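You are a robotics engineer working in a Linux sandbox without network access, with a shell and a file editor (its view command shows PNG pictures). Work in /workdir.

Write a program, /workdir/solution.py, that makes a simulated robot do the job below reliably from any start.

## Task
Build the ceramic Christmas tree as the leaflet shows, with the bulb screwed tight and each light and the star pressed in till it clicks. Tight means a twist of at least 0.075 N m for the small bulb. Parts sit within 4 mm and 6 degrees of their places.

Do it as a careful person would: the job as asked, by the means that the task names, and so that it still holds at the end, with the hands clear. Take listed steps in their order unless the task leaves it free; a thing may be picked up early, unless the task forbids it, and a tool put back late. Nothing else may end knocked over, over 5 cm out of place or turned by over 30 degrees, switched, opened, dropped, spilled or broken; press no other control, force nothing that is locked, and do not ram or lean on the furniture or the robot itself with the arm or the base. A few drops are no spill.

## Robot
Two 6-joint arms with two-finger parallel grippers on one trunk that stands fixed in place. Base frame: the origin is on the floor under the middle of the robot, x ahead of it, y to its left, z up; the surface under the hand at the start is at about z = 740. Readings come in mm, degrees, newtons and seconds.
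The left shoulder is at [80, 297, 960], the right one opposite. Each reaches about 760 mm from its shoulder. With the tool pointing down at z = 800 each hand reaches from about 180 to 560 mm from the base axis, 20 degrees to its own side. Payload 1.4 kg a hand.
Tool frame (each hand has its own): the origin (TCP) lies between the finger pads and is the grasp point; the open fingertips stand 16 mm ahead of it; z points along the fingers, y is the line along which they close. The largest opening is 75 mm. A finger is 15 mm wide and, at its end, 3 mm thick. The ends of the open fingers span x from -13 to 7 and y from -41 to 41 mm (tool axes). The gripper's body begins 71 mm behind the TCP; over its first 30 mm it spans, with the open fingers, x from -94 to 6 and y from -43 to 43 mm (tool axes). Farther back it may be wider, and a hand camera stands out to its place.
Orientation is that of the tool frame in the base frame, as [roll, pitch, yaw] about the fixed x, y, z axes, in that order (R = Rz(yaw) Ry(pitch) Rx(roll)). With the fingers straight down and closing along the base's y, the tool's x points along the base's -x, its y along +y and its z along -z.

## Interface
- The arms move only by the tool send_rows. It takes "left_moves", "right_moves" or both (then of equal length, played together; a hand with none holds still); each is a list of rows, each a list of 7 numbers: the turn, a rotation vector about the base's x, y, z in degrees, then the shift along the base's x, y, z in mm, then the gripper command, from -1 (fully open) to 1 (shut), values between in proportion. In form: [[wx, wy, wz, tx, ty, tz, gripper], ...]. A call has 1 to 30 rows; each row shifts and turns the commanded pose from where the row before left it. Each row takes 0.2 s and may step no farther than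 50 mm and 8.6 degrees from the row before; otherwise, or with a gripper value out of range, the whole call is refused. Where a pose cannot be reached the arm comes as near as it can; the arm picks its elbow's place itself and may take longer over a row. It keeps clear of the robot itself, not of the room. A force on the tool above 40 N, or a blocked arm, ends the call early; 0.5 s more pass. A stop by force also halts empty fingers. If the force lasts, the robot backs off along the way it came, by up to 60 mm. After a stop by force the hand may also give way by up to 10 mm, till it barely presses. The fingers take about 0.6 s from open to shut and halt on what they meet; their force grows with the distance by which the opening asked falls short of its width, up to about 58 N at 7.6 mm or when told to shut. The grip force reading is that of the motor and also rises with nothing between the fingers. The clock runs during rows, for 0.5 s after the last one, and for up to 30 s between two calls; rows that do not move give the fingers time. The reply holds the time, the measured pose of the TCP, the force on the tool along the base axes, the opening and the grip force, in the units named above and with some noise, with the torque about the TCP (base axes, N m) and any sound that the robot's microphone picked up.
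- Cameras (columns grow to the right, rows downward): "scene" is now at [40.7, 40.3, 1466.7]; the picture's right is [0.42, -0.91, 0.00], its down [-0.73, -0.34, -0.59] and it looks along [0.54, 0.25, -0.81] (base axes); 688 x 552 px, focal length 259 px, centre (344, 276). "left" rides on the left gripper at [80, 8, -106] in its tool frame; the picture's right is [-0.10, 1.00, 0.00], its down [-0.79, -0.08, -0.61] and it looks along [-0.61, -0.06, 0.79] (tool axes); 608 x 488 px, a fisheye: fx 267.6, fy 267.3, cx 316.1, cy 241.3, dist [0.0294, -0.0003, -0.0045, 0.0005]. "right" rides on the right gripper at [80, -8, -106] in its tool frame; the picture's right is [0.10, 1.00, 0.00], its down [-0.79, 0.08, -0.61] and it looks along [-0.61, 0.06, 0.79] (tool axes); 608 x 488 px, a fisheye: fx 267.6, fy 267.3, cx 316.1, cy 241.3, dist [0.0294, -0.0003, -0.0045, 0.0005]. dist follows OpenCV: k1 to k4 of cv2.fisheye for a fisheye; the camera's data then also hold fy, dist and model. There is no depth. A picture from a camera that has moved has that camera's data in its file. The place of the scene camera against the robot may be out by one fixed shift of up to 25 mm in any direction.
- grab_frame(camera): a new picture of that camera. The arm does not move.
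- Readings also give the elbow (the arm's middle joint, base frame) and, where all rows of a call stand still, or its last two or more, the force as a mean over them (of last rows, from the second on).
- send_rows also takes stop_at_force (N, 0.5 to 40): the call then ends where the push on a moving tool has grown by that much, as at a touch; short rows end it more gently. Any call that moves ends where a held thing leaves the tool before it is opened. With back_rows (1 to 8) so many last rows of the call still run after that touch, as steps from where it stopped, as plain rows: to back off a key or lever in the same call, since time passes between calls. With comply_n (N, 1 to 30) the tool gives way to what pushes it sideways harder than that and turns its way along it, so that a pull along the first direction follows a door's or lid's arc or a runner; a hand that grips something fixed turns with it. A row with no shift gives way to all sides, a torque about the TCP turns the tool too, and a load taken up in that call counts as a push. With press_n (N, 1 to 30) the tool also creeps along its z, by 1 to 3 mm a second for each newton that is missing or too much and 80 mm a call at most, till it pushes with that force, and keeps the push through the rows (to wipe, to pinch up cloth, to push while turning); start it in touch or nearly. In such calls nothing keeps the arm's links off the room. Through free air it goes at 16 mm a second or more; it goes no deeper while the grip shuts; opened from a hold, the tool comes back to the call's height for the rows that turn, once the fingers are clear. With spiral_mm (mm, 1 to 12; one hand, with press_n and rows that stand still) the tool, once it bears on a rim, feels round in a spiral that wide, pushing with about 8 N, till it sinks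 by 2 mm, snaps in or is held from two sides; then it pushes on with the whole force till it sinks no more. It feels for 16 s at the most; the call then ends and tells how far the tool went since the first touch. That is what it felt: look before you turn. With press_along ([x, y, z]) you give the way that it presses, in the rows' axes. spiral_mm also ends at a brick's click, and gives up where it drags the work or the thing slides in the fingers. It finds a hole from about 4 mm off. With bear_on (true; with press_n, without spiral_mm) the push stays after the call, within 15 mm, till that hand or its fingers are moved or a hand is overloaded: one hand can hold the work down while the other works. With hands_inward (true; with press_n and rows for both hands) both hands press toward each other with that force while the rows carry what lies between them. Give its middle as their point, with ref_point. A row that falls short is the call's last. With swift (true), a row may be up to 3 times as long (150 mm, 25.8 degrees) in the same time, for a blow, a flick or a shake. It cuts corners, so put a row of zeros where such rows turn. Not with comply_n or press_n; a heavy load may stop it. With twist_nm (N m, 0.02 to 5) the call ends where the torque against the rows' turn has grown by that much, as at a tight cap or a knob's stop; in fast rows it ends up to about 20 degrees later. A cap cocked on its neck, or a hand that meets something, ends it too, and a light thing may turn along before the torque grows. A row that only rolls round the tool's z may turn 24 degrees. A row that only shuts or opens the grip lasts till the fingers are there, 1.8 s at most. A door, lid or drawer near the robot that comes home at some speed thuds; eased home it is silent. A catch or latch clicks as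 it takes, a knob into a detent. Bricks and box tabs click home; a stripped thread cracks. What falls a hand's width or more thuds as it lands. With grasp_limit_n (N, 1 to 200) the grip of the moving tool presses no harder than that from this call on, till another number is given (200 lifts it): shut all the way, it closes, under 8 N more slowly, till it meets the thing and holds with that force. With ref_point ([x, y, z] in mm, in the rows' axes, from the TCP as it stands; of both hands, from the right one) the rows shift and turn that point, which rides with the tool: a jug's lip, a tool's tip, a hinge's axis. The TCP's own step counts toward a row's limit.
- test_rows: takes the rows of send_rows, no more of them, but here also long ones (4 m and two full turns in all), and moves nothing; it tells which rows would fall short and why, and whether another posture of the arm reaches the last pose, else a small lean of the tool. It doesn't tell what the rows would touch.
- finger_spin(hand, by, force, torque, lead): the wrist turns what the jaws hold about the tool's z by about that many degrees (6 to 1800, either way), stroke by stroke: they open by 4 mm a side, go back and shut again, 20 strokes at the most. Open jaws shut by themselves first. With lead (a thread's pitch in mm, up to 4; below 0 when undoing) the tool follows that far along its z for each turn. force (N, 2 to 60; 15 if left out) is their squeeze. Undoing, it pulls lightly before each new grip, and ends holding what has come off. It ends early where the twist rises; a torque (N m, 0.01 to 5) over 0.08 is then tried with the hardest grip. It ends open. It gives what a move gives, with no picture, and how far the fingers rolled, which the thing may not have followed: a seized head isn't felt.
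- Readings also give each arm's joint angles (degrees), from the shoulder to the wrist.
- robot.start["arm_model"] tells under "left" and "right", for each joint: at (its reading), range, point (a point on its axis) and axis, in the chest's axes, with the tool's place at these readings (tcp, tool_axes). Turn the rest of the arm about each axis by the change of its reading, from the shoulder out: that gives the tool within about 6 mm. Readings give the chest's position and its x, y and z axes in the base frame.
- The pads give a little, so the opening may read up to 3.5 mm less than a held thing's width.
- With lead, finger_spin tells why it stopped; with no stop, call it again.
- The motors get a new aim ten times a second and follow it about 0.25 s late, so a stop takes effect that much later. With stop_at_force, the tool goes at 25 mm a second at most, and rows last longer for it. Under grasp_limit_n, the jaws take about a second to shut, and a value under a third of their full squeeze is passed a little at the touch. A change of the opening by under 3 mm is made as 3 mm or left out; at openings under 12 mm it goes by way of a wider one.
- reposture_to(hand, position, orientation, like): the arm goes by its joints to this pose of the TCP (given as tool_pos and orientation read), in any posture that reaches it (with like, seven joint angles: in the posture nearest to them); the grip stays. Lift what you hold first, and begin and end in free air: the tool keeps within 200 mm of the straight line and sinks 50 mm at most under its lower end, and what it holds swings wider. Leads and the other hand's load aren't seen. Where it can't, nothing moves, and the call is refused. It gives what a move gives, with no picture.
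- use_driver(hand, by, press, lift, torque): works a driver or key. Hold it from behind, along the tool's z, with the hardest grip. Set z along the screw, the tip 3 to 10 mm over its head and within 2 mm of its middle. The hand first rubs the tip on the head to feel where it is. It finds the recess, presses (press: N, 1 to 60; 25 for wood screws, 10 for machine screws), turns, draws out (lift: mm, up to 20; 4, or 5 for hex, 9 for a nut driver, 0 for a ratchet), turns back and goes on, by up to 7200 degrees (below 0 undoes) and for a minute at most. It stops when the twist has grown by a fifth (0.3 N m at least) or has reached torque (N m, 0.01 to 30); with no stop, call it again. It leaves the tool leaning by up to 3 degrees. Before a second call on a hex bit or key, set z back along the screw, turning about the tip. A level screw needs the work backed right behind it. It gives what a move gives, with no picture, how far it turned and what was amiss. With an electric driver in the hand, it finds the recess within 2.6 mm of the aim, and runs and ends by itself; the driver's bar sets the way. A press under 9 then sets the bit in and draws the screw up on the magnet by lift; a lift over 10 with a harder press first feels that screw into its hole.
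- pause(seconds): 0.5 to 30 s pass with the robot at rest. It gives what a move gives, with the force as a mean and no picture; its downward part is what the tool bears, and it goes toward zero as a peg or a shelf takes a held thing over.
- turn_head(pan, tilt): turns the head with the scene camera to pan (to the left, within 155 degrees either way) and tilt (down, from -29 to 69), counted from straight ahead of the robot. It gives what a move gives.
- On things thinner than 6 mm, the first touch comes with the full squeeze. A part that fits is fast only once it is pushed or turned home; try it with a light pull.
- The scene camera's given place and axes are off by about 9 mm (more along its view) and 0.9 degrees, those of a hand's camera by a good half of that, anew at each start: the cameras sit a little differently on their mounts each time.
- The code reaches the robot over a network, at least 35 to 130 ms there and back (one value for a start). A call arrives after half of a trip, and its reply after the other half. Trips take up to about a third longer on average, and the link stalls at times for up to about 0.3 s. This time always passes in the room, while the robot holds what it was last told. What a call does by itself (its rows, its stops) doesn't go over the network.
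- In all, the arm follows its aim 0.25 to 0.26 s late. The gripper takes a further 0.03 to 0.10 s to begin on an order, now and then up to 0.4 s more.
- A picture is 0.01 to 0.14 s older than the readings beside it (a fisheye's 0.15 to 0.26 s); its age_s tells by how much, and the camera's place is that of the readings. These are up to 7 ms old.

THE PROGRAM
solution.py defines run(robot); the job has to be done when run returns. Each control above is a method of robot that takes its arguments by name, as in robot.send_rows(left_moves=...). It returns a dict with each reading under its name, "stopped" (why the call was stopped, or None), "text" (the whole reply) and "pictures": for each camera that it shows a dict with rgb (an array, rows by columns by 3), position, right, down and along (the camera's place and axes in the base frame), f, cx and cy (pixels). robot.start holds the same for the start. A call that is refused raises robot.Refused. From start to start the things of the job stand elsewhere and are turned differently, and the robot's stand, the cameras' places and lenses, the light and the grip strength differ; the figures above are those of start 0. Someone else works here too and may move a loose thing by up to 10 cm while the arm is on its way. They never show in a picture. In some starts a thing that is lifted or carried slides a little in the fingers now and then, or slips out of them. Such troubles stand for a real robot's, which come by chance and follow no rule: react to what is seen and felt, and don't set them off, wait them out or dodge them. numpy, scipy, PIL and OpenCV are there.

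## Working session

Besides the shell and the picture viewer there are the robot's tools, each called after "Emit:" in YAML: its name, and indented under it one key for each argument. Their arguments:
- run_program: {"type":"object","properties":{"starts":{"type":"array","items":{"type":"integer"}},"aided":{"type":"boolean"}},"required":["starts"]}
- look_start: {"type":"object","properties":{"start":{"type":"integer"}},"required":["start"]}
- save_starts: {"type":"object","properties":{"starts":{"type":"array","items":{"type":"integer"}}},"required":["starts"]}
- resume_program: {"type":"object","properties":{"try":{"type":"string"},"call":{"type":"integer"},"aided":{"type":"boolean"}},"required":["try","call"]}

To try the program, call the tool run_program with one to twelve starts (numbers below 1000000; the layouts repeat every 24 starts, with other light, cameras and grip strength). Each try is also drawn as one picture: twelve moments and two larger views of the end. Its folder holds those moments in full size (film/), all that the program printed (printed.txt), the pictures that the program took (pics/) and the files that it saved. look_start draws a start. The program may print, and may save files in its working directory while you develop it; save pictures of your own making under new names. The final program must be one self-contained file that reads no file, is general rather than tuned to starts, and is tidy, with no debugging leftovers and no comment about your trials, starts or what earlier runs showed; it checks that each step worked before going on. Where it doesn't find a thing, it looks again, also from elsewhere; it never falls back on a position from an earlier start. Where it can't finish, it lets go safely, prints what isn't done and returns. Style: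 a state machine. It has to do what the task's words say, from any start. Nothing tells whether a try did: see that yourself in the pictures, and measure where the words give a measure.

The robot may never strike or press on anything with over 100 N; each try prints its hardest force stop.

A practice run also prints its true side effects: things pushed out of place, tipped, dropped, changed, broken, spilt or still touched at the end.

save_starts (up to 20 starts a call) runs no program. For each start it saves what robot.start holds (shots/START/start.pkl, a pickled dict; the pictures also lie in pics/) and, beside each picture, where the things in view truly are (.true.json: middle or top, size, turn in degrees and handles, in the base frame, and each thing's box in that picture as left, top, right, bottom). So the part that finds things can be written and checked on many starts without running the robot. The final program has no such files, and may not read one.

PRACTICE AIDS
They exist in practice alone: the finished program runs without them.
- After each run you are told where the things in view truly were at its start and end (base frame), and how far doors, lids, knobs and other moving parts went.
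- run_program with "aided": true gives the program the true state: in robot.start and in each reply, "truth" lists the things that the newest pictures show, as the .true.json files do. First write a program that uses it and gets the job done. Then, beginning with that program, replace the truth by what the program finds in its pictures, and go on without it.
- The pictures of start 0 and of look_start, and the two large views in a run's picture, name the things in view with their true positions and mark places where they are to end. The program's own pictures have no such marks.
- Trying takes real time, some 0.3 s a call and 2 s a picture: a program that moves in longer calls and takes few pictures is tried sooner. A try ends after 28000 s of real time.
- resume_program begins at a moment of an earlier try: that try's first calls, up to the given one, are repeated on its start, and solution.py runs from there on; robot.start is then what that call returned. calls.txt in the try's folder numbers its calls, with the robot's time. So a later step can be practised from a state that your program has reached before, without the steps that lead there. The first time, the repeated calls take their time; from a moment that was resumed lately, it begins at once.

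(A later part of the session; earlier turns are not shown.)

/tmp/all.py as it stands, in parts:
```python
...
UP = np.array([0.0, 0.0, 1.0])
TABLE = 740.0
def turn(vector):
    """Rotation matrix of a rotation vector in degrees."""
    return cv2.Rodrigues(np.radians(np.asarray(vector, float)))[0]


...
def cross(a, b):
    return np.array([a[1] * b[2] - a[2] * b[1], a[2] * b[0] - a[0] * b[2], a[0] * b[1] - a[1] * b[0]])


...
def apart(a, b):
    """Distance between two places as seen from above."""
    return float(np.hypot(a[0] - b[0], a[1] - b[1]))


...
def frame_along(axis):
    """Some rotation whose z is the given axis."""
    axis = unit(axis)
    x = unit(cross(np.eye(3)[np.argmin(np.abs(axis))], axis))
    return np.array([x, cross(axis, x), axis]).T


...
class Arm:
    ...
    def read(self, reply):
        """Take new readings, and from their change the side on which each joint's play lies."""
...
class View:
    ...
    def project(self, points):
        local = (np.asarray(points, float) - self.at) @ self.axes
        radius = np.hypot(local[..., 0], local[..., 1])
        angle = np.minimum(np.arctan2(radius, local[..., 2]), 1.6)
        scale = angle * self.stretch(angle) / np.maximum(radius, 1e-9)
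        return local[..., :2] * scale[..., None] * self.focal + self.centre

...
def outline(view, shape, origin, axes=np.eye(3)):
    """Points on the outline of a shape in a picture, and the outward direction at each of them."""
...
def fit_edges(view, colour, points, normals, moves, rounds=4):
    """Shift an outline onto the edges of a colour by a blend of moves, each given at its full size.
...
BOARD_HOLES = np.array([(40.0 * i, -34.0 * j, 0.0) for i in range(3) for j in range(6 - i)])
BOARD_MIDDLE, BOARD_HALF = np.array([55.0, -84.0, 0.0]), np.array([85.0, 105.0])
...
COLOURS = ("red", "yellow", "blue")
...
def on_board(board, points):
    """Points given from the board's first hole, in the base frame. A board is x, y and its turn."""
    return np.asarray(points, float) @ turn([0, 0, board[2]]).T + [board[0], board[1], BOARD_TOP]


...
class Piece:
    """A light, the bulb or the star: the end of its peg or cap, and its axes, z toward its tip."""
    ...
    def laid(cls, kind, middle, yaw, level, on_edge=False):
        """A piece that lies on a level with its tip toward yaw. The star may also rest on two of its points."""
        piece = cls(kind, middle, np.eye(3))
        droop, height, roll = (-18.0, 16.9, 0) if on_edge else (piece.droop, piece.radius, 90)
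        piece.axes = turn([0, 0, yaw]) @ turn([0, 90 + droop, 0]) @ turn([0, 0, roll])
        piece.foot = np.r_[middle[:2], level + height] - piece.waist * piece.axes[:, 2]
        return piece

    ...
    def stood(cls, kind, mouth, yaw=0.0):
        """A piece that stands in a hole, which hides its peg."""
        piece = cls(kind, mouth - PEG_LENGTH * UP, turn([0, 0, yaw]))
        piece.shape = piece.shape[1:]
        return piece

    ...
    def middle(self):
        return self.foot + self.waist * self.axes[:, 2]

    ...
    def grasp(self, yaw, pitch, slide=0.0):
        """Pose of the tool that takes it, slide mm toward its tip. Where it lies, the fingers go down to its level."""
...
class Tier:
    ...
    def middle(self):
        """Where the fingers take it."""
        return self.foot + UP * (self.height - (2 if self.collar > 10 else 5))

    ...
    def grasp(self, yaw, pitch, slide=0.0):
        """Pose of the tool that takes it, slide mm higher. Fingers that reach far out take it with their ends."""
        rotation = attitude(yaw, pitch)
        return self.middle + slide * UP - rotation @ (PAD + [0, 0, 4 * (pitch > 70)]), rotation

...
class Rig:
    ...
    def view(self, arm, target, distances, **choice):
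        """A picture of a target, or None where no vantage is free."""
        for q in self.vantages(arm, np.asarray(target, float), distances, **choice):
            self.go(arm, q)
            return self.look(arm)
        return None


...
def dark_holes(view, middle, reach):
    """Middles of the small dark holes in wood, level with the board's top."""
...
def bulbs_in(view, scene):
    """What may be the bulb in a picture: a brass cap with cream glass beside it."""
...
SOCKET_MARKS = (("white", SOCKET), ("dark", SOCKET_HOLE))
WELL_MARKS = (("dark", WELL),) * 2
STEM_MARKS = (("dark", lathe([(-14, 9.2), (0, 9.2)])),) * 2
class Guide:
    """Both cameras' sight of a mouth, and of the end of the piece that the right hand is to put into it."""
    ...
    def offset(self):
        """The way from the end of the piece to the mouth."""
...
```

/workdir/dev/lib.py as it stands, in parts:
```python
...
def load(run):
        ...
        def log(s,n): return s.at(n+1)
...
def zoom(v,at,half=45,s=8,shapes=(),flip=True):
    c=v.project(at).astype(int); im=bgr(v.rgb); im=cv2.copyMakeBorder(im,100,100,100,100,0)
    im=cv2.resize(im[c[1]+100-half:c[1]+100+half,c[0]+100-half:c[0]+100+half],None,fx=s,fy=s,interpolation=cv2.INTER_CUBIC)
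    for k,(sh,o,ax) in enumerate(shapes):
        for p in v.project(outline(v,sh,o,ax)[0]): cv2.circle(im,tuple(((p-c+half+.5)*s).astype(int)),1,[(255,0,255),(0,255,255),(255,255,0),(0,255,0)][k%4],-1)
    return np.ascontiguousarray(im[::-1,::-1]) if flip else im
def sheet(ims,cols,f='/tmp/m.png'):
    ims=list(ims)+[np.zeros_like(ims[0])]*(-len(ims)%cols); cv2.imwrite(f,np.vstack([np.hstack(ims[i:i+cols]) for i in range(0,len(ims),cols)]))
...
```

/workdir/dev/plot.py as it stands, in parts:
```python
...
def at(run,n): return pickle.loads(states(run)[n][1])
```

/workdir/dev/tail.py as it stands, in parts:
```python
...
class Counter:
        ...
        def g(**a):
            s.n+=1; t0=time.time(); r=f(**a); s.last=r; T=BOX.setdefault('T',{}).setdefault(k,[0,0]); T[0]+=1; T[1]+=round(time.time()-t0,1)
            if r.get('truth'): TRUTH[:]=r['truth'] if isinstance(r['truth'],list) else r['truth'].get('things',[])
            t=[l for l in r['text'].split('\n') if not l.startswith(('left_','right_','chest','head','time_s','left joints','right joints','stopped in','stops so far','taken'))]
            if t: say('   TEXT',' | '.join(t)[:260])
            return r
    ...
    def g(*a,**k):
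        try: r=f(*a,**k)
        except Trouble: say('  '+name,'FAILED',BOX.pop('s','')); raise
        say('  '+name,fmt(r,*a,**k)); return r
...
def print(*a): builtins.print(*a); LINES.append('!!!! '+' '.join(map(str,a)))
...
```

```bash
cd /workdir/dev; cat > t.py <<'E'
from plot import *
n=int(sys.argv[1])
b,V,S=load('047_start%d'%n); L=open(glob.glob('/workdir/runs/047_start%d/log.txt'%n)[0]).read().split('\n')
board=at('047_start%d'%n,sorted(k for k in S if k!='end')[1]).scene.board; print(board)
ev=[]
for i,e in enumerate(V.entries):
    if e['n']<72: continue
    ln=[l for l in L if l[:4].strip() in (str(e['n']-1),str(e['n'])) and 'again' in l and ('light' in l or 'bulb' in l)]
    if not ln: continue
    v=V[i]; m=on_board(board,BOARD_MIDDLE)
    if np.linalg.norm(v.at-m)>330: continue
    holes=dark_holes(v,m,135); d=cdist(holes,on_board(board,BOARD_HOLES))
    if not len(holes): continue
    near=d.min(1)<14
    if near.sum()>3:
        off=np.median(holes[near]-on_board(board,BOARD_HOLES)[d.argmin(1)[near]],0); ev.append((e['n'],'      BOARD %s (%d) %s'%(np.array(board[:2])+off[:2],near.sum(),v.arm.name)))
        board=np.r_[np.array(board[:2])+off[:2],board[2]]
for l in L:
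    w=l.split()
    if len(w)>2 and w[0].isdigit() and int(w[0])>70 and ((w[1]=='take' and ('light' in l or 'bulb' in l)) or (w[1]=='descend' and any(770<float(x)<790 for x in l.split('[')[1].split(']')[0].split()[2:])) or (w[1]=='jaws' and w[2]=='r' and w[3]=='0')): ev.append((int(w[0]),l[:110]))
for k,l in sorted(ev,key=lambda x:x[0])[:int(sys.argv[2])]: print(l)
E
python3 t.py 210 110 2>&1 | cut -c1-200
```

```text
[349.37 -42.81   0.14]
  71  take blue light [618.9  94.1 745.9] left 8 35 24.7
  79   descend l at [ 358.3 -188.8  776.1] err [-0.3  2.3  1.6] F [0.8 0.  1.7]
  81  take bulb [ 269.  -145.1  751. ] right -30 -10 39.0
      BOARD [347.52 -43.26] (8) right
  88   jaws r 0 -> 20.5 (30 N) F [ 1.4 -0.6  6.8]
  91   descend r at [ 361.  -105.1  776.5] err [-0.9 -0.5  0.7] F [ 0.7 -0.4  0.6]
  96  take bulb [ 359.5 -102.8  769.4] right -57 -35 39.0
      BOARD [348.19 -43.16] (10) right
 101   descend r at [ 362.5 -109.7  775.1] err [-1.  -1.2  0.8] F [-2.3 -1.5  2.7]
 102   jaws r 0 -> 20.5 (30 N) F [-0.7 -1.   1.8]
 202  take red light [ 539.2 -134.1  745.9] right 26 10 28.7
      BOARD [351.08 -42.45] (6) right
 208   jaws r 0 -> 10.6 (51 N) F [-0.2  0.1  0.6]
 211   descend r at [ 359.1 -102.1  776.5] err [ 0.3 -0.7  0.8] F [ 0.4 -1.5  3.5]
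 221  take red light [ 359.5 -102.8  764.2] right -57 -35 28.7
      BOARD [348.14 -42.29] (10) right
 226   descend r at [ 361.3 -111.2  775.1] err [-0.  -1.6  1.1] F [-0.5 -1.1  3.9]
 227   jaws r 0 -> 10.6 (51 N) F [ 0.7 -0.6  3.5]
 243  take red light [270.3 -86.7 745.9] right 143 25 28.7
      BOARD [350.57 -42.05] (5) right
 251   jaws r 0 -> 10.6 (51 N) F [2.1 0.9 1. ]
 255   descend r at [ 358.3 -100.9  776.6] err [0.7 0.1 0.2] F [0.  0.4 0.9]
 265  take red light [ 359.5 -102.8  764.2] right -57 -35 28.7
      BOARD [349.94 -42.02] (12) right
 270   descend r at [ 366.4 -110.2  775.1] err [-0.7 -0.1  0.3] F [ 2.5 -1.6  5.5]
 271   jaws r 0 -> 10.6 (51 N) F [-1.4 -0.6  2.4]
 290  take red light [270.  261.  745.9] left 23 -10 28.7
 302  take red light [265.4  51.8 745.9] left 270 10 28.7
      BOARD [356.34 -38.41] (7) left
 311   descend l at [ 359.1 -102.1  776.5] err [-0.7  1.  -0.9] F [-1.6  1.5  0.6]
 322  take red light [ 359.5 -102.8  764.2] right 123 -35 28.7
      BOARD [353.34 -39.51] (10) right
 328   descend r at [352.7 -96.  775.1] err [ 0.4 -2.9  0.7] F [-2.3  0.5  5.2]
 329   jaws r 0 -> 10.6 (51 N) F [-0.7  0.6  3.7]
 351  take red light [264.8 -25.3 745.9] right 5 -10 28.7
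      BOARD [354.14 -37.81] (5) right
 358   jaws r 0 -> 10.6 (51 N) F [1.7 0.9 7. ]
 361   descend r at [ 361.  -105.1  776.5] err [ 0.2 -0.1 -1.1] F [-0.5  0.   3.3]
 371  take red light [ 359.5 -102.8  764.2] right -57 -35 28.7
      BOARD [352.27 -40.02] (12) right
 376   descend r at [ 363.2 -107.9  775.1] err [ 1.3 -1.   0.5] F [ 0.6 -0.9  4.3]
 377   jaws r 0 -> 10.6 (51 N) F [-0.9 -0.9  4.1]
 402  take red light [352.5  27.6 745.9] left 3 10 28.7
      BOARD [357.18 -38.1 ] (11) left
 411   descend l at [ 359.1 -102.1  776.5] err [ 0.8 -0.3 -0.7] F [-1.5  1.9  2.2]
 422  take red light [ 359.5 -102.8  764.2] right 123 -35 28.7
      BOARD [354.02 -38.16] (9) right
 428   descend r at [352.5 -97.2 775.1] err [ 0.9 -2.6  0.8] F [0.3 0.2 4.3]
 429   jaws r 0 -> 10.6 (50 N) F [-0.7 -0.9  3.1]
 454  take red light [ 408.5 -265.9  745.9] right 110 10 28.7
      BOARD [356.31 -36.36] (7) right
 460   jaws r 0 -> 10.6 (51 N) F [-2.   0.   3.8]
 464   descend r at [ 359.1 -102.1  776.5] err [ 0.5 -0.6 -1.1] F [ 0.5 -0.3  8.1]
 474  take red light [ 359.5 -102.8  764.2] right -57 -35 28.7
      BOARD [359.86 -34.16] (10) right
 479   descend r at [ 364.9 -110.   775.1] err [ 0.2 -1.6  0.5] F [ 0.1 -1.3  5. ]
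 480   jaws r 0 -> 10.2 (51 N) F [ 1.  -1.7  3.4]
 513  take yellow light [ 272.2 -229.4  745.9] right 354 -10 28.7
      BOARD [366.35 -30.05] (7) right
 520   jaws r 0 -> 10.6 (51 N) F [ 0.9 -0.2  0.8]
 523   descend r at [ 358.  -100.5  776.5] err [ 0.7  0.4 -0.8] F [-0.3  0.2  3.4]
 534  take yellow light [ 359.5 -102.8  764.2] right -57 -35 28.7
      BOARD [359.69 -35.66] (11) right
 540   descend r at [ 361.9 -113.3  775.1] err [ 0.8 -0.2  0.7] F [-0.6 -1.7  5.8]
 541   jaws r 0 -> 10.6 (51 N) F [-1.3 -1.1  2.8]
 560  take yellow light [624.9 -37.6 745.9] left -44 45 27.7
 570   descend l at [ 359.5 -102.7  775. ] err [ 0.2  0.4 -1.5] F [0.1 0.3 1.5]
 581  take yellow light [ 359.5 -102.8  764.2] right -57 -35 28.7
      BOARD [362.95 -32.41] (11) right
 586   descend r at [ 363.  -114.7  775.1] err [-0.3  0.5  0.3] F [-0.1 -2.3  5.2]
 587   jaws r 0 -> 10.6 (51 N) F [-0.4 -1.2  3.1]
 608  take yellow light [303.7 143.5 745.9] left 83 10 28.7
 619   descend l at [ 359.1 -102.1  776.5] err [0.1 0.7 0.2] F [-1.9  1.6  0.1]
 630  take yellow light [ 359.5 -102.8  764.2] right -57 -35 28.7
      BOARD [363.34 -31.44] (9) right
 635   descend r at [ 364.8 -111.5  775.1] err [-0.5  0.1  0.1] F [ 0.9 -0.8  5. ]
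 636   jaws r 0 -> 10.6 (51 N) F [ 0.8 -0.1  4.5]
 664  take yellow light [260.2 122.1 745.9] left 227 25 28.7
 674   descend l at [ 358.3 -100.9  776.6] err [1.6 0.6 0.5] F [-0.2  0.   0.6]
 685  take yellow light [ 359.5 -102.8  764.2] right 123 -35 28.7
      BOARD [365.47 -30.03] (11) right
 691   descend r at [355.6 -98.9 775.1] err [ 1.1 -0.2  0.8] F [-2.1 -0.3  3.7]
 692   jaws r 0 -> 10.6 (51 N) F [-0.4  0.2  2.2]
 720  take yellow light [319.   63.7 745.9] left 25 10 28.7
      BOARD [371.29 -28.31] (14) left
 730   descend l at [ 359.1 -102.1  776.5] err [ 1.   3.  -1.1] F [-1.3  1.3  1.7]
 741  take yellow light [ 359.5 -102.8  764.2] right 123 -35 28.7
      BOARD [367.03 -30.26] (11) right
 747   descend r at [353.8 -92.8 775.1] err [ 1.1 -0.8  1.3] F [-1.3  0.3  2. ]
 748   jaws r 0 -> 10.6 (52 N) F [-0.7  0.7  1.4]
 811  take blue light [ 359.7 -192.8  764.2] right -70 -25 28.7
      BOARD [368.96 -27.54] (14) right
 816   descend r at [ 360.3 -190.2  775.6] err [ 0.6  0.7 -0.1] F [-0.9 -2.6  7.5]
 818   jaws r 0 -> 10.6 (52 N) F [-1.5  0.   3.4]
 837  take blue light [ 561.1 -246.4  745.9] right 44 10 28.7
      BOARD [372.28 -29.1 ] (14) right
 843   jaws r 0 -> 10.6 (51 N) F [-3.5 -0.6  2.6]
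 846   descend r at [ 360.  -193.5  776.5] err [ 0.3  0.6 -0.7] F [-0.5 -0.3  5.9]
 856  take blue light [ 359.7 -192.8  764.2] right -70 -25 28.7
      BOARD [367.86 -29.84] (14) right
 862   descend r at [ 361.4 -200.5  775.6] err [1.7 0.7 0.6] F [-0.9 -1.4  4.7]
 863   jaws r 0 -> 10.6 (51 N) F [ 2.3 -2.   5.3]
 885  take blue light [582.7   0.9 745.9] right 362 35 56.0
 891   jaws r 0 -> 39.3 (12 N) F [-1.6 -0.8  0.1]
 894   descend r at [ 355.7 -194.2  776.1] err [3.  0.3 0. ] F [-0.4 -0.5  1.7]
 904  take blue light [ 359.7 -192.8  764.2] right 110 -25 28.7
      BOARD [366.74 -28.27] (4) right
 908   descend r at [ 357.3 -187.9  775.6] err [ 1.3 -0.5  0.9] F [-1.2  0.   3.3]
 909   jaws r 0 -> 10.6 (51 N) F [0.1 0.2 3.5]
 940  take blue light [ 440.7 -317.6  745.9] right -29 10 28.7
```

```bash
cd /workdir/dev; grep -n "bulb" ../runs/047_start201/log.txt | head -12 | cut -c1-200; cat > t.py <<'E'
from plot import *
b,V,S=load('047_start201'); ks=sorted(k for k in S if k!='end'); print([(k,S[k][0]) for k in ks[:16]])
sc=at('047_start201',70).scene
ims=[]
for i,e in enumerate(V.entries):
    if 44<e['n']<200 and (e['state'] in('survey','calibrate')):
        v=V[i]; B=bulbs_in(v,sc); p=v.project([665,-305,751])
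        print(v.n,v.arm.name,v.at.round(),p.round(),[(x.middle.round(),round(x.part,2)) for x in B])
        if v.arm.name=='right' and np.linalg.norm(v.at-[665,-305,751])<420: ims.append(zoom(v,[665,-305,751],50,3))
        for x in B:
            if apart(x.middle,[665,-305])>30: ims.append(zoom(v,x.middle,50,3,[(x.shape,x.foot,x.axes)]))
sheet(ims[:15],5)
E
python3 t.py 2>&1 | cut -c1-300
```

```text
31:  94 == set_bulb t 210.8 real 369
38:!!!! tighten: the bulb does not stand in its socket
46: 129 == set_bulb t 269.6 real 451
64:!!!! set_bulb: no bulb lies so that it can be taken
72: 182 == set_bulb t 383.2 real 592
73: 182  take bulb [ 657.8 -312.2  751. ] right 348 35 39.0
74: 184   again bulb True [ 656.4 -311.2  751. ] d [-1.3  1.1  0. ] yaw 168.2 0.6 [([665.0, -305.0, 751.0], -125.0, 94, [736.0, 765.0])]
82: 195  take bulb [ 444.3 -115.2  769.4] right -64 -35 39.0
84: 199   again bulb True [ 449.2 -114.6  769.4] d [4.8 0.6 0. ] yaw -67.4 -3.1 [([457.0, -108.0, 770.0], 20.0, 94, [753.0, 787.0])]
[(0, 'calibrate'), (70, 'clear'), (80, 'shift'), (94, 'tighten'), (99, 'recover'), (107, 'survey'), (129, 'set_bulb'), (151, 'recover'), (160, 'survey'), (182, 'set_bulb'), (229, 'tighten'), (240, 'tighten'), (249, 'tighten'), (258, 'tighten'), (267, 'tighten'), (276, 'tighten')]
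46 right [282.  -2. 927.] [294. 195.] []
48 right [255. -13. 908.] [329. 185.] []
51 right [ 225. -273. 1043.] [244. 273.] []
53 right [ 261.  -89. 1045.] [ 43. 139.] []
55 right [ 403. -115.  963.] [64. 83.] []
57 right [ 421. -267. 1003.] [262. 147.] []
60 left [ 226.  258. 1047.] [165. 311.] []
62 left [ 243.  413. 1048.] [-41. 167.] []
64 left [ 246.  557. 1021.] [-80.  58.] []
66 left [393. 537. 922.] [-114.  168.] []
68 left [ 430.  417. 1006.] [-55. 160.] []
70 left [ 421.  254. 1004.] [ 75. 220.] []
110 right [ 197. -234. 1045.] [167. 256.] []
112 right [ 239.  -34. 1045.] [ 5. 91.] []
114 right [381. -71. 964.] [18. 74.] []
116 right [ 384. -225. 1002.] [205. 158.] []
119 left [ 184.  301. 1045.] [108. 297.] []
121 left [ 220.  460. 1045.] [-72. 108.] []
123 left [ 229.  617. 1019.] [-67.  32.] []
125 left [372. 583. 916.] [-114.  170.] []
127 left [ 399.  465. 1003.] [-81. 143.] []
129 left [ 451.  149. 1003.] [-60.  20.] [(array([737., -13., 751.]), np.float64(0.91))]
163 right [ 263. -312. 1045.] [318. 270.] []
165 right [ 287. -142. 1046.] [ 97. 184.] []
167 right [ 432. -156.  965.] [114.  86.] []
169 right [ 460. -313. 1003.] [324. 129.] [(array([ 658., -312.,  751.]), np.float64(1.0))]
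172 left [ 274.  210. 1046.] [207. 311.] []
174 left [ 270.  370. 1044.] [  5. 223.] []
176 left [ 302.  541. 1047.] [-82.  73.] []
178 left [447. 515. 965.] [-108.  141.] []
180 left [420. 367. 962.] [-33. 187.] []
182 left [424. 216. 965.] [ 98. 209.] []
```

View /tmp/m.png

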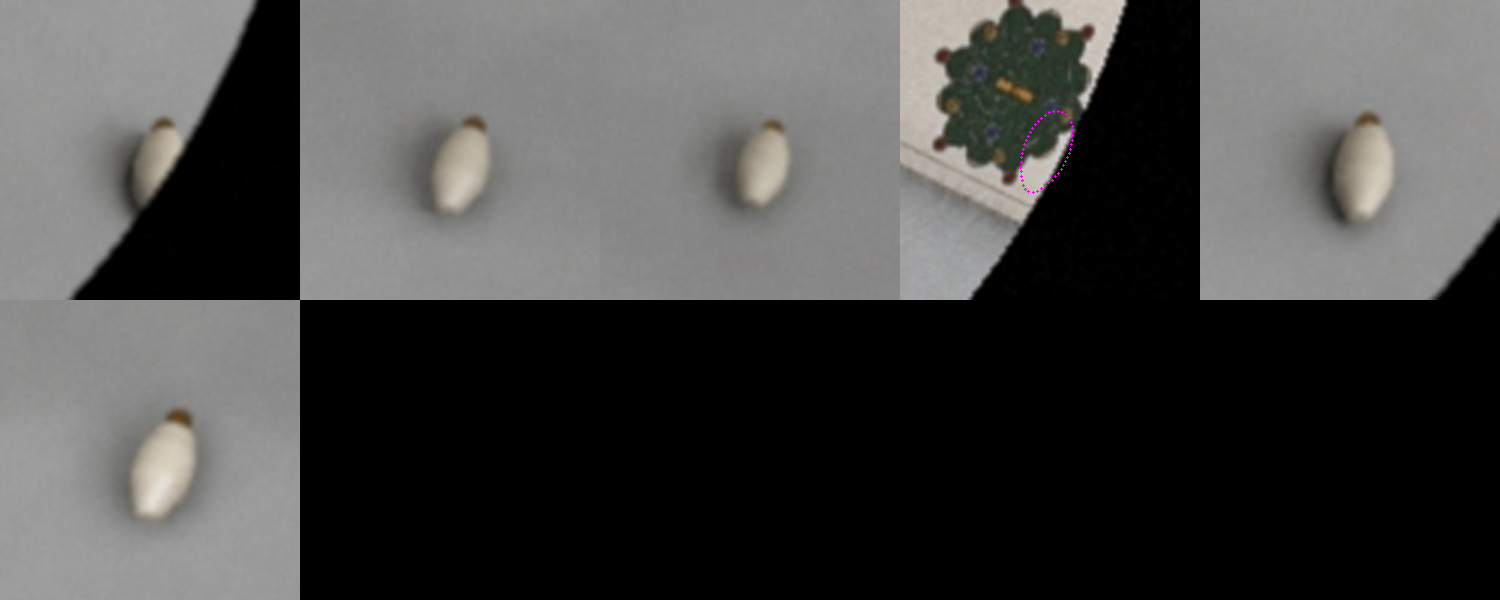

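```bash
cd /workdir/dev; cat tilts.py; cat > t.py <<'E'
from plot import *
ims=[]
for n,picks in ((201,(0,1,8,11,12)),(203,(0,3,8,13,16)),(207,(2,9,10,11,12)),(202,(0,4,9,13,17))):
    run='047_start%d'%n; b,V,S=load(run); L=open('/workdir/runs/%s/log.txt'%run).read().split('\n')
    firsts=[]; prev=''
    for l in L:
        if ' offset ' in l and 'lift' in prev: firsts.append(l)
        if ' offset ' in l or 'lift' in l: prev=l
    for k in picks:
        if k>=len(firsts): ims.append(np.zeros((360,360,3),np.uint8)); continue
        l=firsts[k]; c=int(l.split()[0]); v=V.at(c+1); m=np.array(l.split('mouth [')[1].split(']')[0].split(),float)
        im=zoom(v,m+30*UP,90,2); cv2.putText(im,'%d %d'%(n,c),(5,20),0,.6,(0,0,255)); ims.append(im)
sheet(ims,5)
E
python3 t.py 2>&1 | cut -c1-300
```

```text
from plot import *
import re
# first Guide picture pair of each insertion: true tilt of the held light
out=[]
for d in sorted(glob.glob(f'/workdir/runs/{sys.argv[1]}_start*')):
    run=os.path.basename(d); L=open(d+'/log.txt').read().split('\n'); E={e['n']:e for e in pickle.load(open(d+'/log.pkl','rb'))['views']}
    row=[]; cur=None
    for l in L:
        m=re.match(r'\s*(\d+)  take (\w+) light .* right (-?\d+) (-?\d+)',l)
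        if m: cur=dict(kind=m[2],pitch=int(m[4]),offs=[],pushes=0,n=int(m[1]))
        if cur and ' offset miss' in l: cur['offs'].append(int(l.split()[0])+1)
        if cur and ' depth ' in l: cur['pushes']+=1
        if cur and cur['offs'] and ('snap' in l or l.startswith('!!!!')):
            ts=[]
            for n in cur['offs']:
                c=[t for t in E[n]['truth'] if cur['kind'] in t['name'] and t['centre'][2]>dict(red=815,yellow=873,blue=924)[cur['kind']]]
                ts.append(c[0]['tilt'] if c else None)
            cur.update(run=run,tilts=ts,ok='snap' in l); out.append(cur); row.append('%s%s:%d/%d%s'%(cur['kind'][0],ts[0],len(ts),cur['pushes'],'' if cur['ok'] else '!')); cur=None
    print(run[-3:],' '.join(row))
pickle.dump(out,open('/tmp/ins.pkl','wb'))
```

View /tmp/m.png

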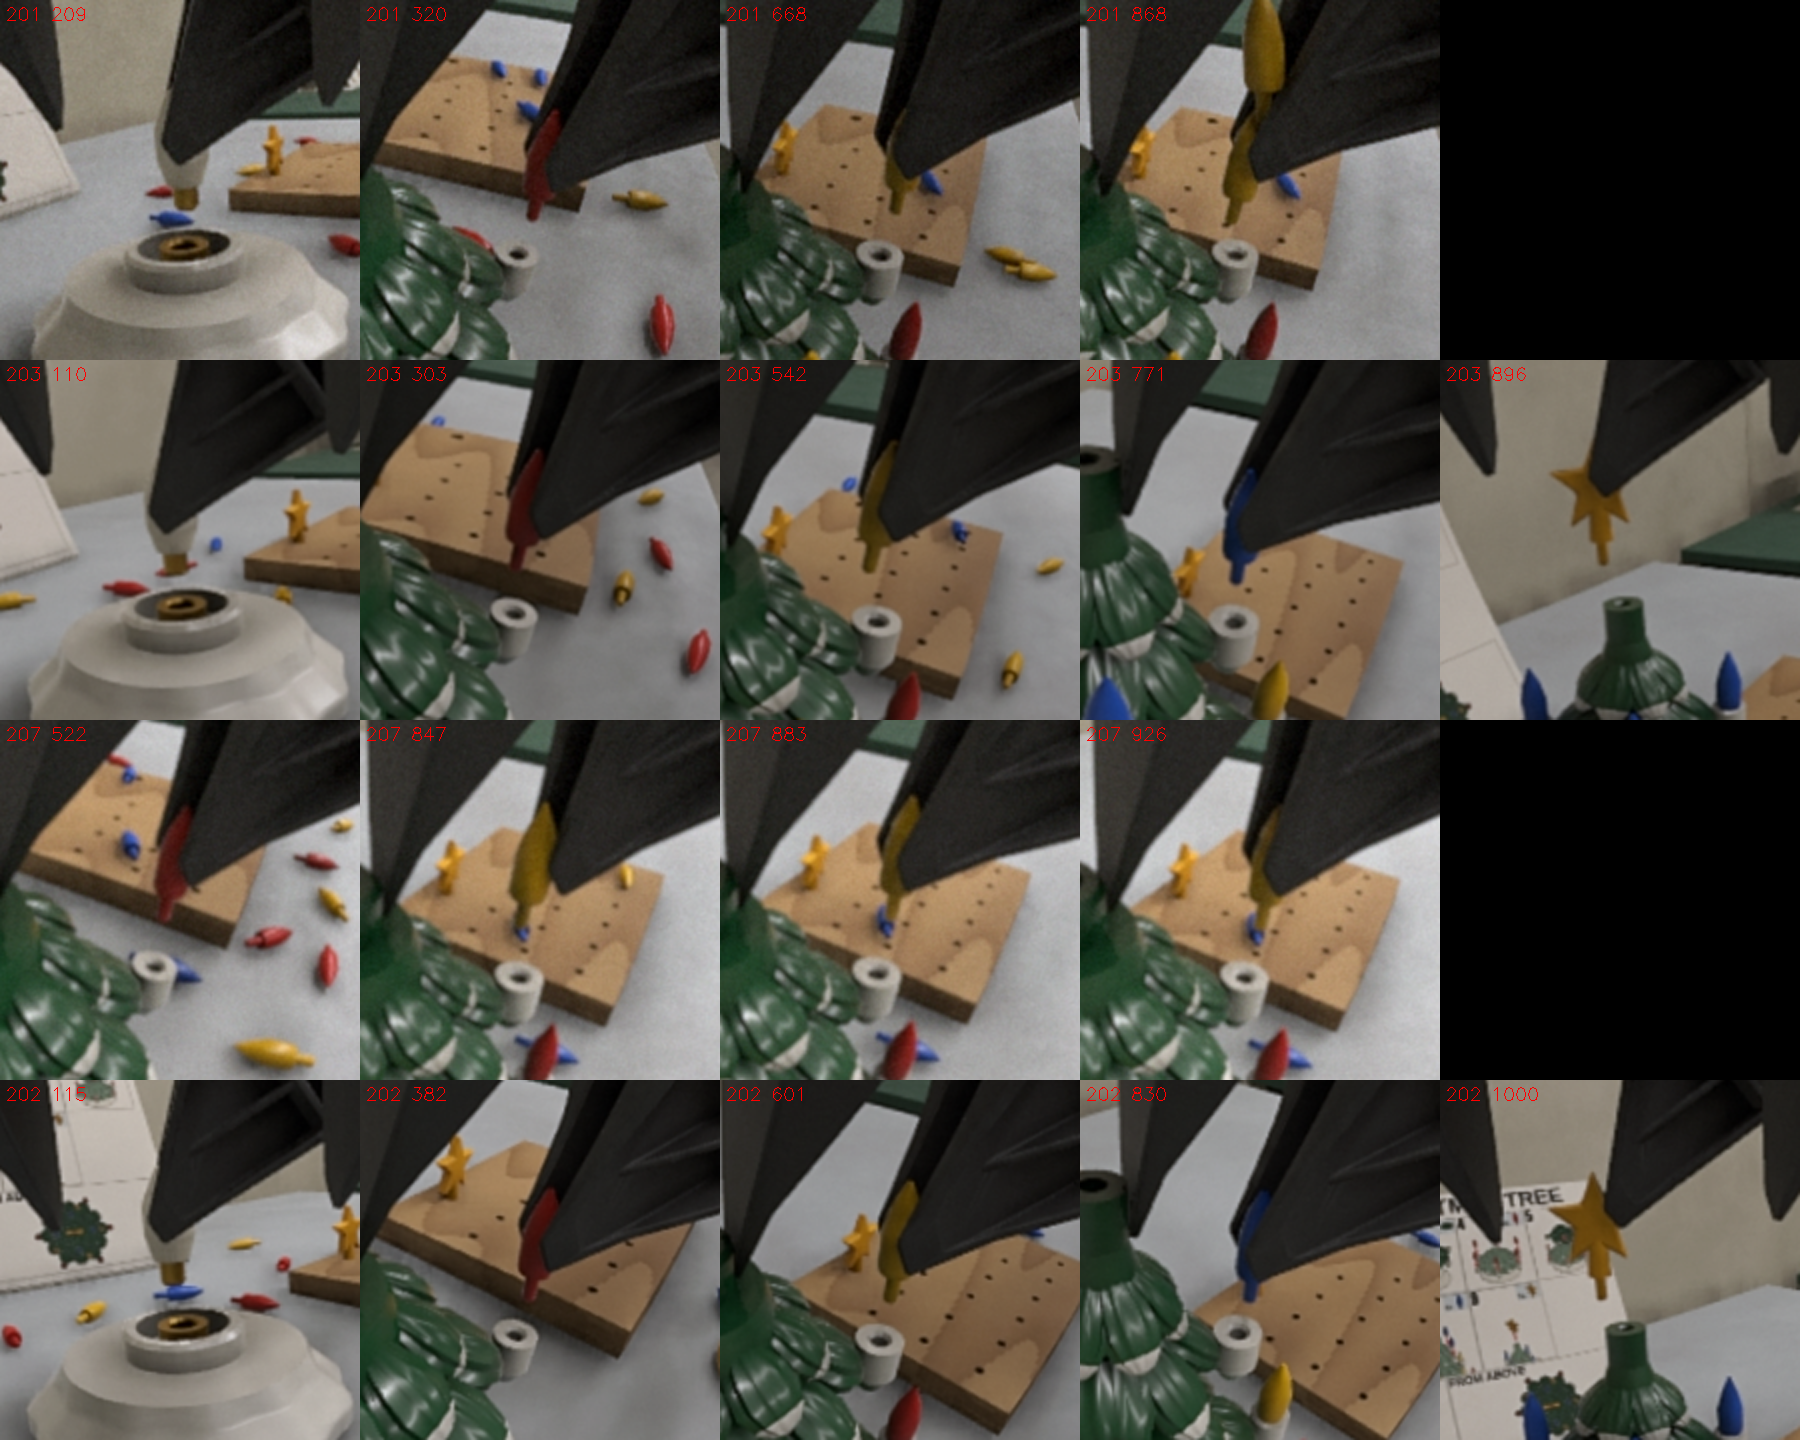

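```bash
cd /workdir/dev; cat > guides.py <<'E'
# replay every Guide.offset of a batch: list of dict(run,kind,pitch,pairs,...)
from plot import *
import re
def insertions(batch):
    for d in sorted(glob.glob(f'/workdir/runs/{batch}_start*')):
        run=os.path.basename(d); L=open(d+'/log.txt').read().split('\n'); b,V,S=load(run); cur=None; back=None
        for l in L:
            m=re.match(r'\s*(\d+)  take (\w+)( light)? \[(.*)\] right (-?\d+) (-?\d+)',l)
            if m: cur=dict(run=run,b=b,V=V,kind=m[2],pitch=int(m[6]),offs=[],pushes=0,n=int(m[1]),yaw=int(m[5]))
            if cur and ' offset ' in l:
                cur['offs'].append(int(l.split()[0])+1)
                if 'mouth' not in cur and 'mouth [' in l: cur['mouth']=np.array(l.split('mouth [')[1].split(']')[0].split(),float)
            if cur and ' depth ' in l: cur['pushes']+=1
            if cur and cur['offs'] and ('snap' in l or l.startswith('!!!!') or '== ' in l):
                cur['ok']=not l.startswith('!!!!')
                if 'mouth' in cur: yield cur
                cur=None
class Fake:
    def __init__(s,c):
        s.c=c; s.left,s.right=c['b'].left,c['b'].right; k=c['kind']
        p=Piece.laid(k,np.array([400,0,0.]),0,TABLE) if c['pitch']<40 else Piece.stood(k,np.array([400,0,760.]))
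        pos,R=p.grasp(0,c['pitch']); a=s.right; a.held=p; a.held_axes=R.T@p.axes; a.held_at=R.T@(p.foot-pos)
    def look(s,arm): return s.c['V'].at(s.n-(arm is s.right))
def marks(k): return WELL_MARKS if k=='bulb' else STEM_MARKS if k=='star' else SOCKET_MARKS
def true_tilt(c,n):
    if c['kind'] not in COLOURS and c['kind']!='bulb': return None
    t=[t for t in c['V'].entries[[e['n'] for e in c['V'].entries].index(n)]['truth'] if c['kind'] in t['name'] and t['centre'][2]>dict(red=815,yellow=873,blue=924,bulb=800)[c['kind']] and apart(t['centre'],c['mouth'])<40]
    return t[0]['tilt'] if t else None
E
cat > t.py <<'E'
from guides import *
def sight_lean(view, piece, origin, axes, hinge):
    points, normals = outline(view, piece.shape, origin, axes)
    across = frame_along(origin - view.at)[:, :2].T
    middle = origin + piece.waist * axes[:, 2]
    moves = [*(10 * across), np.cross(np.radians(25) * hinge, points - middle)]
    shares, score, part = fit_edges(view, piece.colour, points, normals, np.broadcast_arrays(points, *moves)[1:], 5)
    spin = turn(25 * shares[2] * hinge)
    return middle + 10 * shares[:2] @ across + spin @ (origin - middle), spin @ axes, part, 25*shares[2]
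R=[]
for c in insertions('047'):
    rig=Fake(c); g=Guide(rig,c['mouth'],marks(c['kind'])); row=[]
    for n in c['offs'][:3]:
        rig.n=n; near,far=rig.look(rig.right),rig.look(rig.left); arm=rig.right; piece=arm.held
        try: g.offset()
        except Trouble: row.append('T'); continue
        axes=near.tool_axes@arm.held_axes; exp=near.tool_at+near.tool_axes@arm.held_at+g.far_mouth-g.near_mouth
        foot,ax,part,lean=sight_lean(far,piece,exp,axes,near.tool_axes[:,1])
        tilt=np.degrees(np.arccos(ax[2,2])); d=(foot-exp-g.bias)
        R.append((c['run'][-3:],n,c['kind'],true_tilt(c,n),round(tilt,1),round(lean,1),round(part,2),round(np.linalg.norm(d),1),(g.bias@turn([0,0,c['b'].station+180])).round(1),c['pushes'],c['ok']))
pickle.dump(R,open('/tmp/lean.pkl','wb'))
for k in ('bulb','red','yellow','blue','star'):
    X=[r for r in R if r[2]==k]; print(k,len(X),'tilt',np.percentile([r[4] for r in X],[10,50,90,100]),'part',np.percentile([r[6] for r in X],[0,10,50,90]),'d',np.percentile([r[7] for r in X],[50,90,100]),'bias',np.percentile([r[8][0] for r in X],[0,5,50,95,100]))
for r in R:
    if r[4]>7.5 or (r[3] or 0)>7 or r[7]>2.5 or abs(r[8][0])>4: print(*r)
E
time python3 t.py 2>&1 | cut -c1-200
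```

```text
bulb 35 tilt [ 0.94  6.2  13.02 17.6 ] part [0.27 0.33 0.43 0.54] d [12.3  15.88 17.7 ] bias [-1.8  -0.95  1.2   2.7   2.9 ]
red 197 tilt [ 0.3  1.   3.  19.7] part [0.46 0.69 0.78 0.81] d [0.6 1.  3. ] bias [-5.6  -2.5  -0.3   1.52  2.4 ]
yellow 154 tilt [ 0.3   1.    2.94 16.9 ] part [0.23 0.66 0.74 0.79] d [ 0.55  1.17 24.5 ] bias [-3.9  -2.33 -0.1   2.2  17.1 ]
blue 104 tilt [0.3  0.85 3.14 5.  ] part [0.27 0.7  0.73 0.76] d [0.4 0.6 1. ] bias [-7.1 -4.2 -1.6  0.5  1.3]
star 27 tilt [0.16 1.   2.68 3.5 ] part [0.51 0.54 0.61 0.75] d [ 3.   11.98 12.6 ] bias [-3.1  -2.71  5.3  11.78 12.6 ]
200 193 bulb 1 8.6 -9.5 0.35 7.2 [ 2.3  0.3 -1. ] 1 True
200 196 bulb 1 0.7 -1.4 0.51 13.4 [ 1.2  0.3 -1.1] 1 True
200 199 bulb 1 6.2 -6.5 0.49 14.6 [ 1.4  0.2 -0.9] 1 True
200 447 red 12 13.6 13.0 0.79 2.2 [-2.5  1.3  0.9] 1 False
200 450 red 12 14.0 13.5 0.78 2.1 [-2.5  0.5  1.7] 1 False
200 453 red 12 13.7 13.6 0.76 2.2 [-2.6  0.3  2.1] 1 False
200 621 red 6 9.7 9.4 0.77 1.8 [-0.7 -0.   0.7] 1 True
200 1034 blue None 4.9 4.5 0.27 0.6 [-7.1  1.   2.3] 1 True
200 1037 blue None 4.2 3.8 0.3 0.7 [-7.1  1.8  1.4] 1 True
201 210 bulb 2 6.2 -6.5 0.43 12.8 [ 1.5  0.1 -0.8] 1 True
201 213 bulb 2 10.9 -11.4 0.49 10.9 [ 1.9  0.5 -2.1] 1 True
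201 216 bulb 2 6.2 -6.5 0.51 11.8 [ 1.8  0.8 -2.6] 1 True
201 711 yellow 1 16.9 15.9 0.26 1.9 [ 6.5 -2.  -2.4] 0 False
201 714 yellow 0 9.4 -10.1 0.23 1.4 [11.2 -7.9  1.6] 0 False
201 717 yellow 0 0.8 0.2 0.45 24.5 [17.1 -8.9 -1.6] 0 False
201 820 yellow 1 16.6 15.9 0.57 10.9 [ 1.4 -0.5 -0. ] 1 True
202 116 bulb 3 0.9 -1.5 0.34 17.2 [ 1.3 -0.  -0.2] 1 True
202 119 bulb 3 8.7 -10.0 0.44 11.6 [ 2.1  0.6 -2. ] 1 True
202 122 bulb 2 8.7 -9.7 0.41 12.2 [ 1.9  0.4 -1.6] 1 True
202 226 red 19 19.7 19.4 0.73 3.0 [-5.5  2.2  2.5] 4 False
202 229 red 19 19.5 18.7 0.69 2.8 [-5.3  1.8  2.8] 4 False
202 232 red 19 19.3 18.9 0.69 2.9 [-5.6  2.9  1.9] 4 False
202 1001 star None 0.1 -0.2 0.7 12.1 [ 9.7 -3.  10.3] 1 True
202 1004 star None 0.2 -0.4 0.7 11.9 [10.2 -2.7  9.1] 1 True
202 1007 star None 0.4 -0.1 0.72 12.1 [10.4 -3.1 10.7] 1 True
203 111 bulb 2 12.7 -14.0 0.32 4.3 [ 2.3  0.4 -1.3] 1 True
203 114 bulb 2 11.4 -12.7 0.43 9.8 [ 2.4  0.5 -1.6] 1 True
203 897 star None 0.9 1.6 0.56 1.5 [ 5.3  0.1 -0.1] 1 True
203 900 star None 2.0 2.3 0.54 1.6 [ 6.   0.7 -1.9] 1 True
203 903 star None 1.3 1.7 0.58 1.4 [ 5.5  0.1 -0. ] 1 True
204 136 bulb 2 2.5 -3.1 0.27 10.3 [-0.5 -0.1  0.3] 1 True
204 139 bulb 2 5.1 4.5 0.35 12.1 [ 0.4  0.4 -1. ] 1 True
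204 142 bulb 2 2.3 -2.8 0.33 14.2 [ 0.2  0.6 -1.7] 1 True
204 934 star None 2.1 2.4 0.57 9.4 [ 4.5 -1.8  8. ] 3 True
204 937 star None 3.5 2.8 0.57 11.4 [ 5.8 -2.6 10.6] 3 True
204 940 star None 2.5 2.1 0.61 11.9 [ 5.6 -2.7 10.9] 3 True
205 161 bulb 1 3.2 2.5 0.44 17.7 [ 2.7 -0.5 -0.9] 1 True
205 164 bulb 1 17.0 -18.5 0.54 10.3 [ 2.9  0.2 -3. ] 1 True
205 167 bulb 2 5.7 -7.0 0.54 16.0 [ 2.7 -0.4 -1.1] 1 True
205 839 blue None 2.7 2.1 0.65 0.3 [-4.2 -0.4  2.4] 1 True
205 842 blue None 2.6 2.3 0.68 0.7 [-4.2 -0.1  2.2] 1 True
205 845 blue None 3.2 2.9 0.7 0.5 [-4.6  0.2  2. ] 1 True
205 990 star None 0.9 -1.1 0.76 11.2 [10.8 -4.4  5.4] 1 True
205 993 star None 0.2 -1.5 0.78 11.8 [12.6 -5.   5.7] 1 True
205 996 star None 3.2 -3.5 0.73 12.6 [12.2 -5.2  7. ] 1 True
206 129 bulb 1 17.6 17.4 0.38 10.3 [ 1.2 -0.2  0.6] 1 True
206 132 bulb 0 5.9 4.9 0.42 15.7 [ 0.7  0.2 -0.4] 1 True
206 135 bulb 0 12.3 11.3 0.43 16.4 [ 1.7  0.5 -1.3] 1 True
206 349 red 6 7.5 6.7 0.61 1.1 [-4.8  1.7  2.3] 1 True
206 352 red 6 5.7 4.7 0.46 0.9 [-5.  3.  1.] 1 True
206 355 red 6 5.6 4.7 0.46 1.4 [-4.4  0.9  2.7] 1 True
207 303 bulb 1 6.6 6.5 0.49 12.7 [-0.8  0.2 -0.4] 1 True
207 306 bulb 1 1.8 1.5 0.5 14.3 [-0.8  0.5 -1.4] 1 True
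207 309 bulb 1 1.2 1.5 0.54 15.5 [-1.8  0.2 -0.4] 1 True
207 429 red 19 18.3 18.0 0.73 2.4 [-2.8 -0.1  2.2] 6 False
208 131 bulb 1 4.3 3.6 0.51 11.5 [-1.3 -0.1  0.4] 1 True
208 134 bulb 2 1.3 0.5 0.41 14.3 [-0.8  0.4 -1.2] 1 True
208 137 bulb 2 7.1 6.5 0.56 12.1 [-0.4  0.6 -1.6] 1 True
208 854 blue None 0.3 0.1 0.74 0.6 [-4.3  0.3  2.1] 1 True
208 857 blue None 0.3 -0.2 0.75 0.5 [-4.3  1.   1.4] 1 True
208 936 star None 1.6 -1.6 0.74 1.6 [ 4.6 -0.6  1.8] 1 True
208 939 star None 1.6 -1.5 0.74 1.9 [ 4.5 -0.3  0.9] 1 True
208 942 star None 1.0 -1.3 0.76 6.8 [ 3.9 -1.3  4. ] 1 True
209 191 bulb 1 7.3 7.5 0.33 14.7 [ 0.8  0.2 -0.8] 1 True
209 194 bulb 0 13.1 -13.3 0.37 8.7 [ 1.1  0.7 -2. ] 1 True
209 197 bulb 0 1.6 -1.7 0.34 14.1 [ 1.1  0.9 -2.6] 1 True
209 623 yellow 0 14.2 14.3 0.65 9.0 [-1.4  0.2  0.7] 1 True
209 1024 star None 1.2 0.7 0.66 9.7 [ 5.7 -2.1  8. ] 3 True
209 1027 star None 0.8 -0.3 0.66 11.2 [ 7.1 -2.3  8.6] 3 True
209 1030 star None 2.6 1.7 0.69 11.7 [ 6.9 -2.7  9.8] 3 True
210 110 bulb 2 13.8 12.5 0.31 2.7 [-0.2  0.2 -0.6] 1 True
210 113 bulb 3 0.9 -1.5 0.33 13.1 [ 0.2  0.8 -2.5] 1 True
210 116 bulb 2 1.0 -1.5 0.33 13.7 [ 0.4  0.8 -2.4] 1 True
210 382 red 8 9.3 -9.8 0.62 2.2 [-0.9 -0.5  1.4] 1 True
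210 385 red 9 2.0 -2.3 0.52 0.8 [-0.1 -0.6  0.8] 1 True
210 388 red 9 8.6 -8.9 0.62 2.1 [-0.6 -0.6  1.3] 1 True
211 156 bulb 1 12.9 -13.0 0.51 5.3 [ 1.5  0.2 -0.7] 1 True
211 159 bulb 1 4.4 -4.7 0.65 12.3 [ 1.9  0.2 -0.8] 1 True
211 162 bulb 1 0.8 -0.9 0.62 11.5 [ 2.4  0.8 -2.6] 1 True
211 1001 star None 2.5 2.1 0.52 3.0 [ 2.1 -0.7  2.2] 1 True
real	1m0.497s
user	1m50.850s
sys	0m1.401s
```

```bash
cd /workdir/dev; for n in 202 204 209; do grep -A40 "take star" ../runs/047_start$n/log.txt | grep "again star\|offset\|depth\|drive r\|descend" | cut -c1-260| head -12; echo; done; cat > t.py <<'E'
from guides import *
ims=[]
for c in insertions('047'):
    if c['kind']!='star' or c['run'][-3:] not in('202','203','204','205','209'): continue
    rig=Fake(c); g=Guide(rig,c['mouth'],marks(c['kind'])); row=[]
    for n in c['offs'][:2]:
        rig.n=n; near,far=rig.look(rig.right),rig.look(rig.left); arm=rig.right; piece=arm.held
        g.offset()
    axes=near.tool_axes@arm.held_axes; end=near.tool_at+near.tool_axes@arm.held_at; exp=end+g.far_mouth-g.near_mouth
    ims.append((zoom(near,end+15*UP,90,2,[(piece.end,end,axes)]),zoom(far,exp+15*UP,45,4,[(piece.end,exp+g.bias,axes)])))
sheet([i[0] for i in ims]+[i[1] for i in ims],5)
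E
python3 t.py
```

```text
 990   again star True [474.7 -24.9 788.1] d [7.9 2.6 4.2] yaw 87.8 0.0 []
 992   descend r at [474.4 -33.1 793.8] err [ 1.5 -0.2 -1.2] F [ 0.6 -0.1  0.7]
1000   offset miss [ -8.5   2.4 -11.5] mouth [395.2 197.7 966.9]  y [7.9 2.6 4.2] 0.86 | d [-0.3 -1.   0.9] 0.80 | d [-1.1  1.4  2. ] 0.80 | d [-0.  -0.3  0.4] 0.80 | y [-0.1 -0.4 -2.1] 0.87 | y [ 0.3 -0.2  1.3] 0.38 | y [ 0.3 -0.2  1.3] 0.38 | y [6.5 5.5 7.9]
1001   descend r at [ 385.4  182.1 1016.4] err [-0.3  0.1 -2.7] F [1.2 2.  0.7]
1003   offset miss [ 0.6 -0.6 -0.3] mouth [395.5 197.8 967.7]  d [0.3 0.  0.8] 0.77 | d [0.2 0.2 0.2] 0.76 | y [-0.  -0.  -0.1] 0.81 | y [-0.   0.5 -1.1] 1.00
1004   descend r at [ 385.6  181.5 1020.1] err [-0.7  0.4  0.8] F [1.2 1.9 1.3]
1006   offset miss [ 1.3 -1.1 -6.4] mouth [396.  197.5 968. ]  d [ 0.6 -0.2  0.4] 0.78 | d [-0.1  0.1 -0.3] 0.80 | y [-0.1 -0.1 -0.6] 0.78 | y [ 0.5 -0.1  1.6] 1.00
1007   descend r at [ 386.3  181.2 1018.7] err [-0.2  1.2  1.1] F [ 1.1  1.5 -0.1]
1009   offset miss [ 0.1 -0.6 -6.2] mouth [396.1 197.4 967.8]  d [ 0.1 -0.1 -0.2] 0.78 | d [0.1 0.  0.1] 0.80 | y [0.1 0.1 0.6] 0.79 | y [-0.4 -0.1 -1.3] 1.00
1010   drive r [  0.4  -0.5 -12.2] 3 at [388.7 184.3 959.9] F [1.6 2.  2.1] []
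1011   depth 9.4 ['d [0.4 0.3 2.6] 0.79']
1012   drive r [  0.6  -0.2 -16.2] 16 at [386.5 181.3 950.9] F [ 1.2  3.  12.9] []

 923   again star True [523.5 -11.6 784.9] d [8.7 1.3 1. ] yaw 90.9 0.0 []
 925   descend r at [523.6 -19.7 790.6] err [0.7 2.2 1.1] F [ 0.  -0.1  1. ]
 933   offset miss [ -8.2   2.4 -19.4] mouth [464.4 196.8 965.8]  y [8.7 1.3 1. ] 0.84 | d [0.4 0.2 0.6] 0.80 | d [-2.   2.4  1.7] 0.79 | d [-0.2 -0.1 -0.3] 0.80 | y [-0.4  0.  -0.7] 0.83 | y [-0.4 -0.3 -0.7] 0.00 | y [4.  3.6 4. ] 0.62 | y [5.5 3.9 8. ] 0.88
 934   descend r at [ 456.9  185.9 1015.8] err [ 2.2  0.3 -4.6] F [2.6 2.3 1.4]
 936   offset miss [-0.7  0.4  3. ] mouth [465.2 196.6 967.1]  d [ 0.9 -0.1  1.3] 0.77 | d [-0.1 -0.1 -0.2] 0.82 | y [-0.2 -0.  -0.5] 0.85 | y [1.4 0.7 2.4] 1.00
 937   descend r at [ 455.5  184.8 1022.8] err [ 2.2  1.4 -2.3] F [2.8 2.8 1.5]
 939   offset miss [ 0.3  0.4 -5.7] mouth [465.  197.4 968.4]  d [-0.2  0.7  1.3] 0.79 | d [ 0.1 -0.2  0.6] 0.80 | y [0.3 0.  0.7] 0.80 | y [-0.1 -0.2  0.4] 1.00
 940   drive r [ -0.3   0.2 -11.7] 3 at [458.8 188.9 966.1] F [0.  0.6 6.2] []
 941   depth 1.7 ['d [0.2 0.1 0.7] 0.80']
 942   drive r [ -0.1   0.5 -12.7] 6 at [458.9 188.5 964.6] F [0.5 0.4 8.1] []
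 943   depth 1.7 ['d [0.3 0.3 1.6] 0.80']
 944   drive r [ -0.1   0.5 -12.7] 0 at [460.1 190.4 968.7] F [-1.9 -2.5  0. ] []

1013   again star True [519.7  75.2 785.4] d [6.2 1.5 1.5] yaw 88.2 0.0 []
1015   descend r at [519.5  67.  791.1] err [ 1.1  0.5 -0.2] F [-0.2 -0.7  1.3]
1023   offset miss [ -6.3   2.4 -16.7] mouth [428.2 236.6 966.9]  y [6.2 1.5 1.5] 0.88 | d [0.4 0.5 0.1] 0.80 | d [-2.   2.5  2.6] 0.78 | d [-0.2 -0.3  0. ] 0.80 | y [0.1 0.2 0.9] 0.78 | y [ 0.   0.7 -1.4] 0.19 | y [4.1 3.6 5.1] 0.88 | y [5.2 3.9 8. ] 0.88
1024   descend r at [ 420.4  224.2 1014.8] err [ 0.6  0.4 -2.2] F [1.5 2.3 1.1]
1026   offset miss [-0.3  0.7  0.2] mouth [428.  237.2 968. ]  d [-0.2  0.5  1.1] 0.75 | d [0.1 0.1 0.1] 0.76 | y [-0.1 -0.1 -0.5] 0.83 | y [0.9 1.  0.7] 0.94
1027   descend r at [ 419.1  223.5 1018.9] err [ 1.3  0.5 -2.6] F [2.3 2.3 1.1]
1029   offset miss [ 0.5  0.3 -3.6] mouth [428.3 237.3 968.7]  d [0.3 0.1 0.7] 0.78 | d [-0.1 -0.1 -0.2] 0.80 | y [0.1 0.1 0.6] 0.77 | y [ 0.3 -0.3  1.4] 1.00
1030   drive r [-0.1  0.3 -9.6] 3 at [423.2 227.8 967.2] F [-2.9 -2.4  1.2] []
1031   depth 1.5 ['d [0.4 0.3 1.6] 0.80']
1032   drive r [  0.1   0.6 -10.6] 6 at [422.7 227.6 965.4] F [-2.7 -2.3  4.7] []
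1033   depth 1.5 ['d [0.5 0.4 1.9] 0.77']
1034   drive r [  0.1   0.6 -10.6] 0 at [424.9 230.5 970.1] F [-2.2 -2.4 -0.5] []
```

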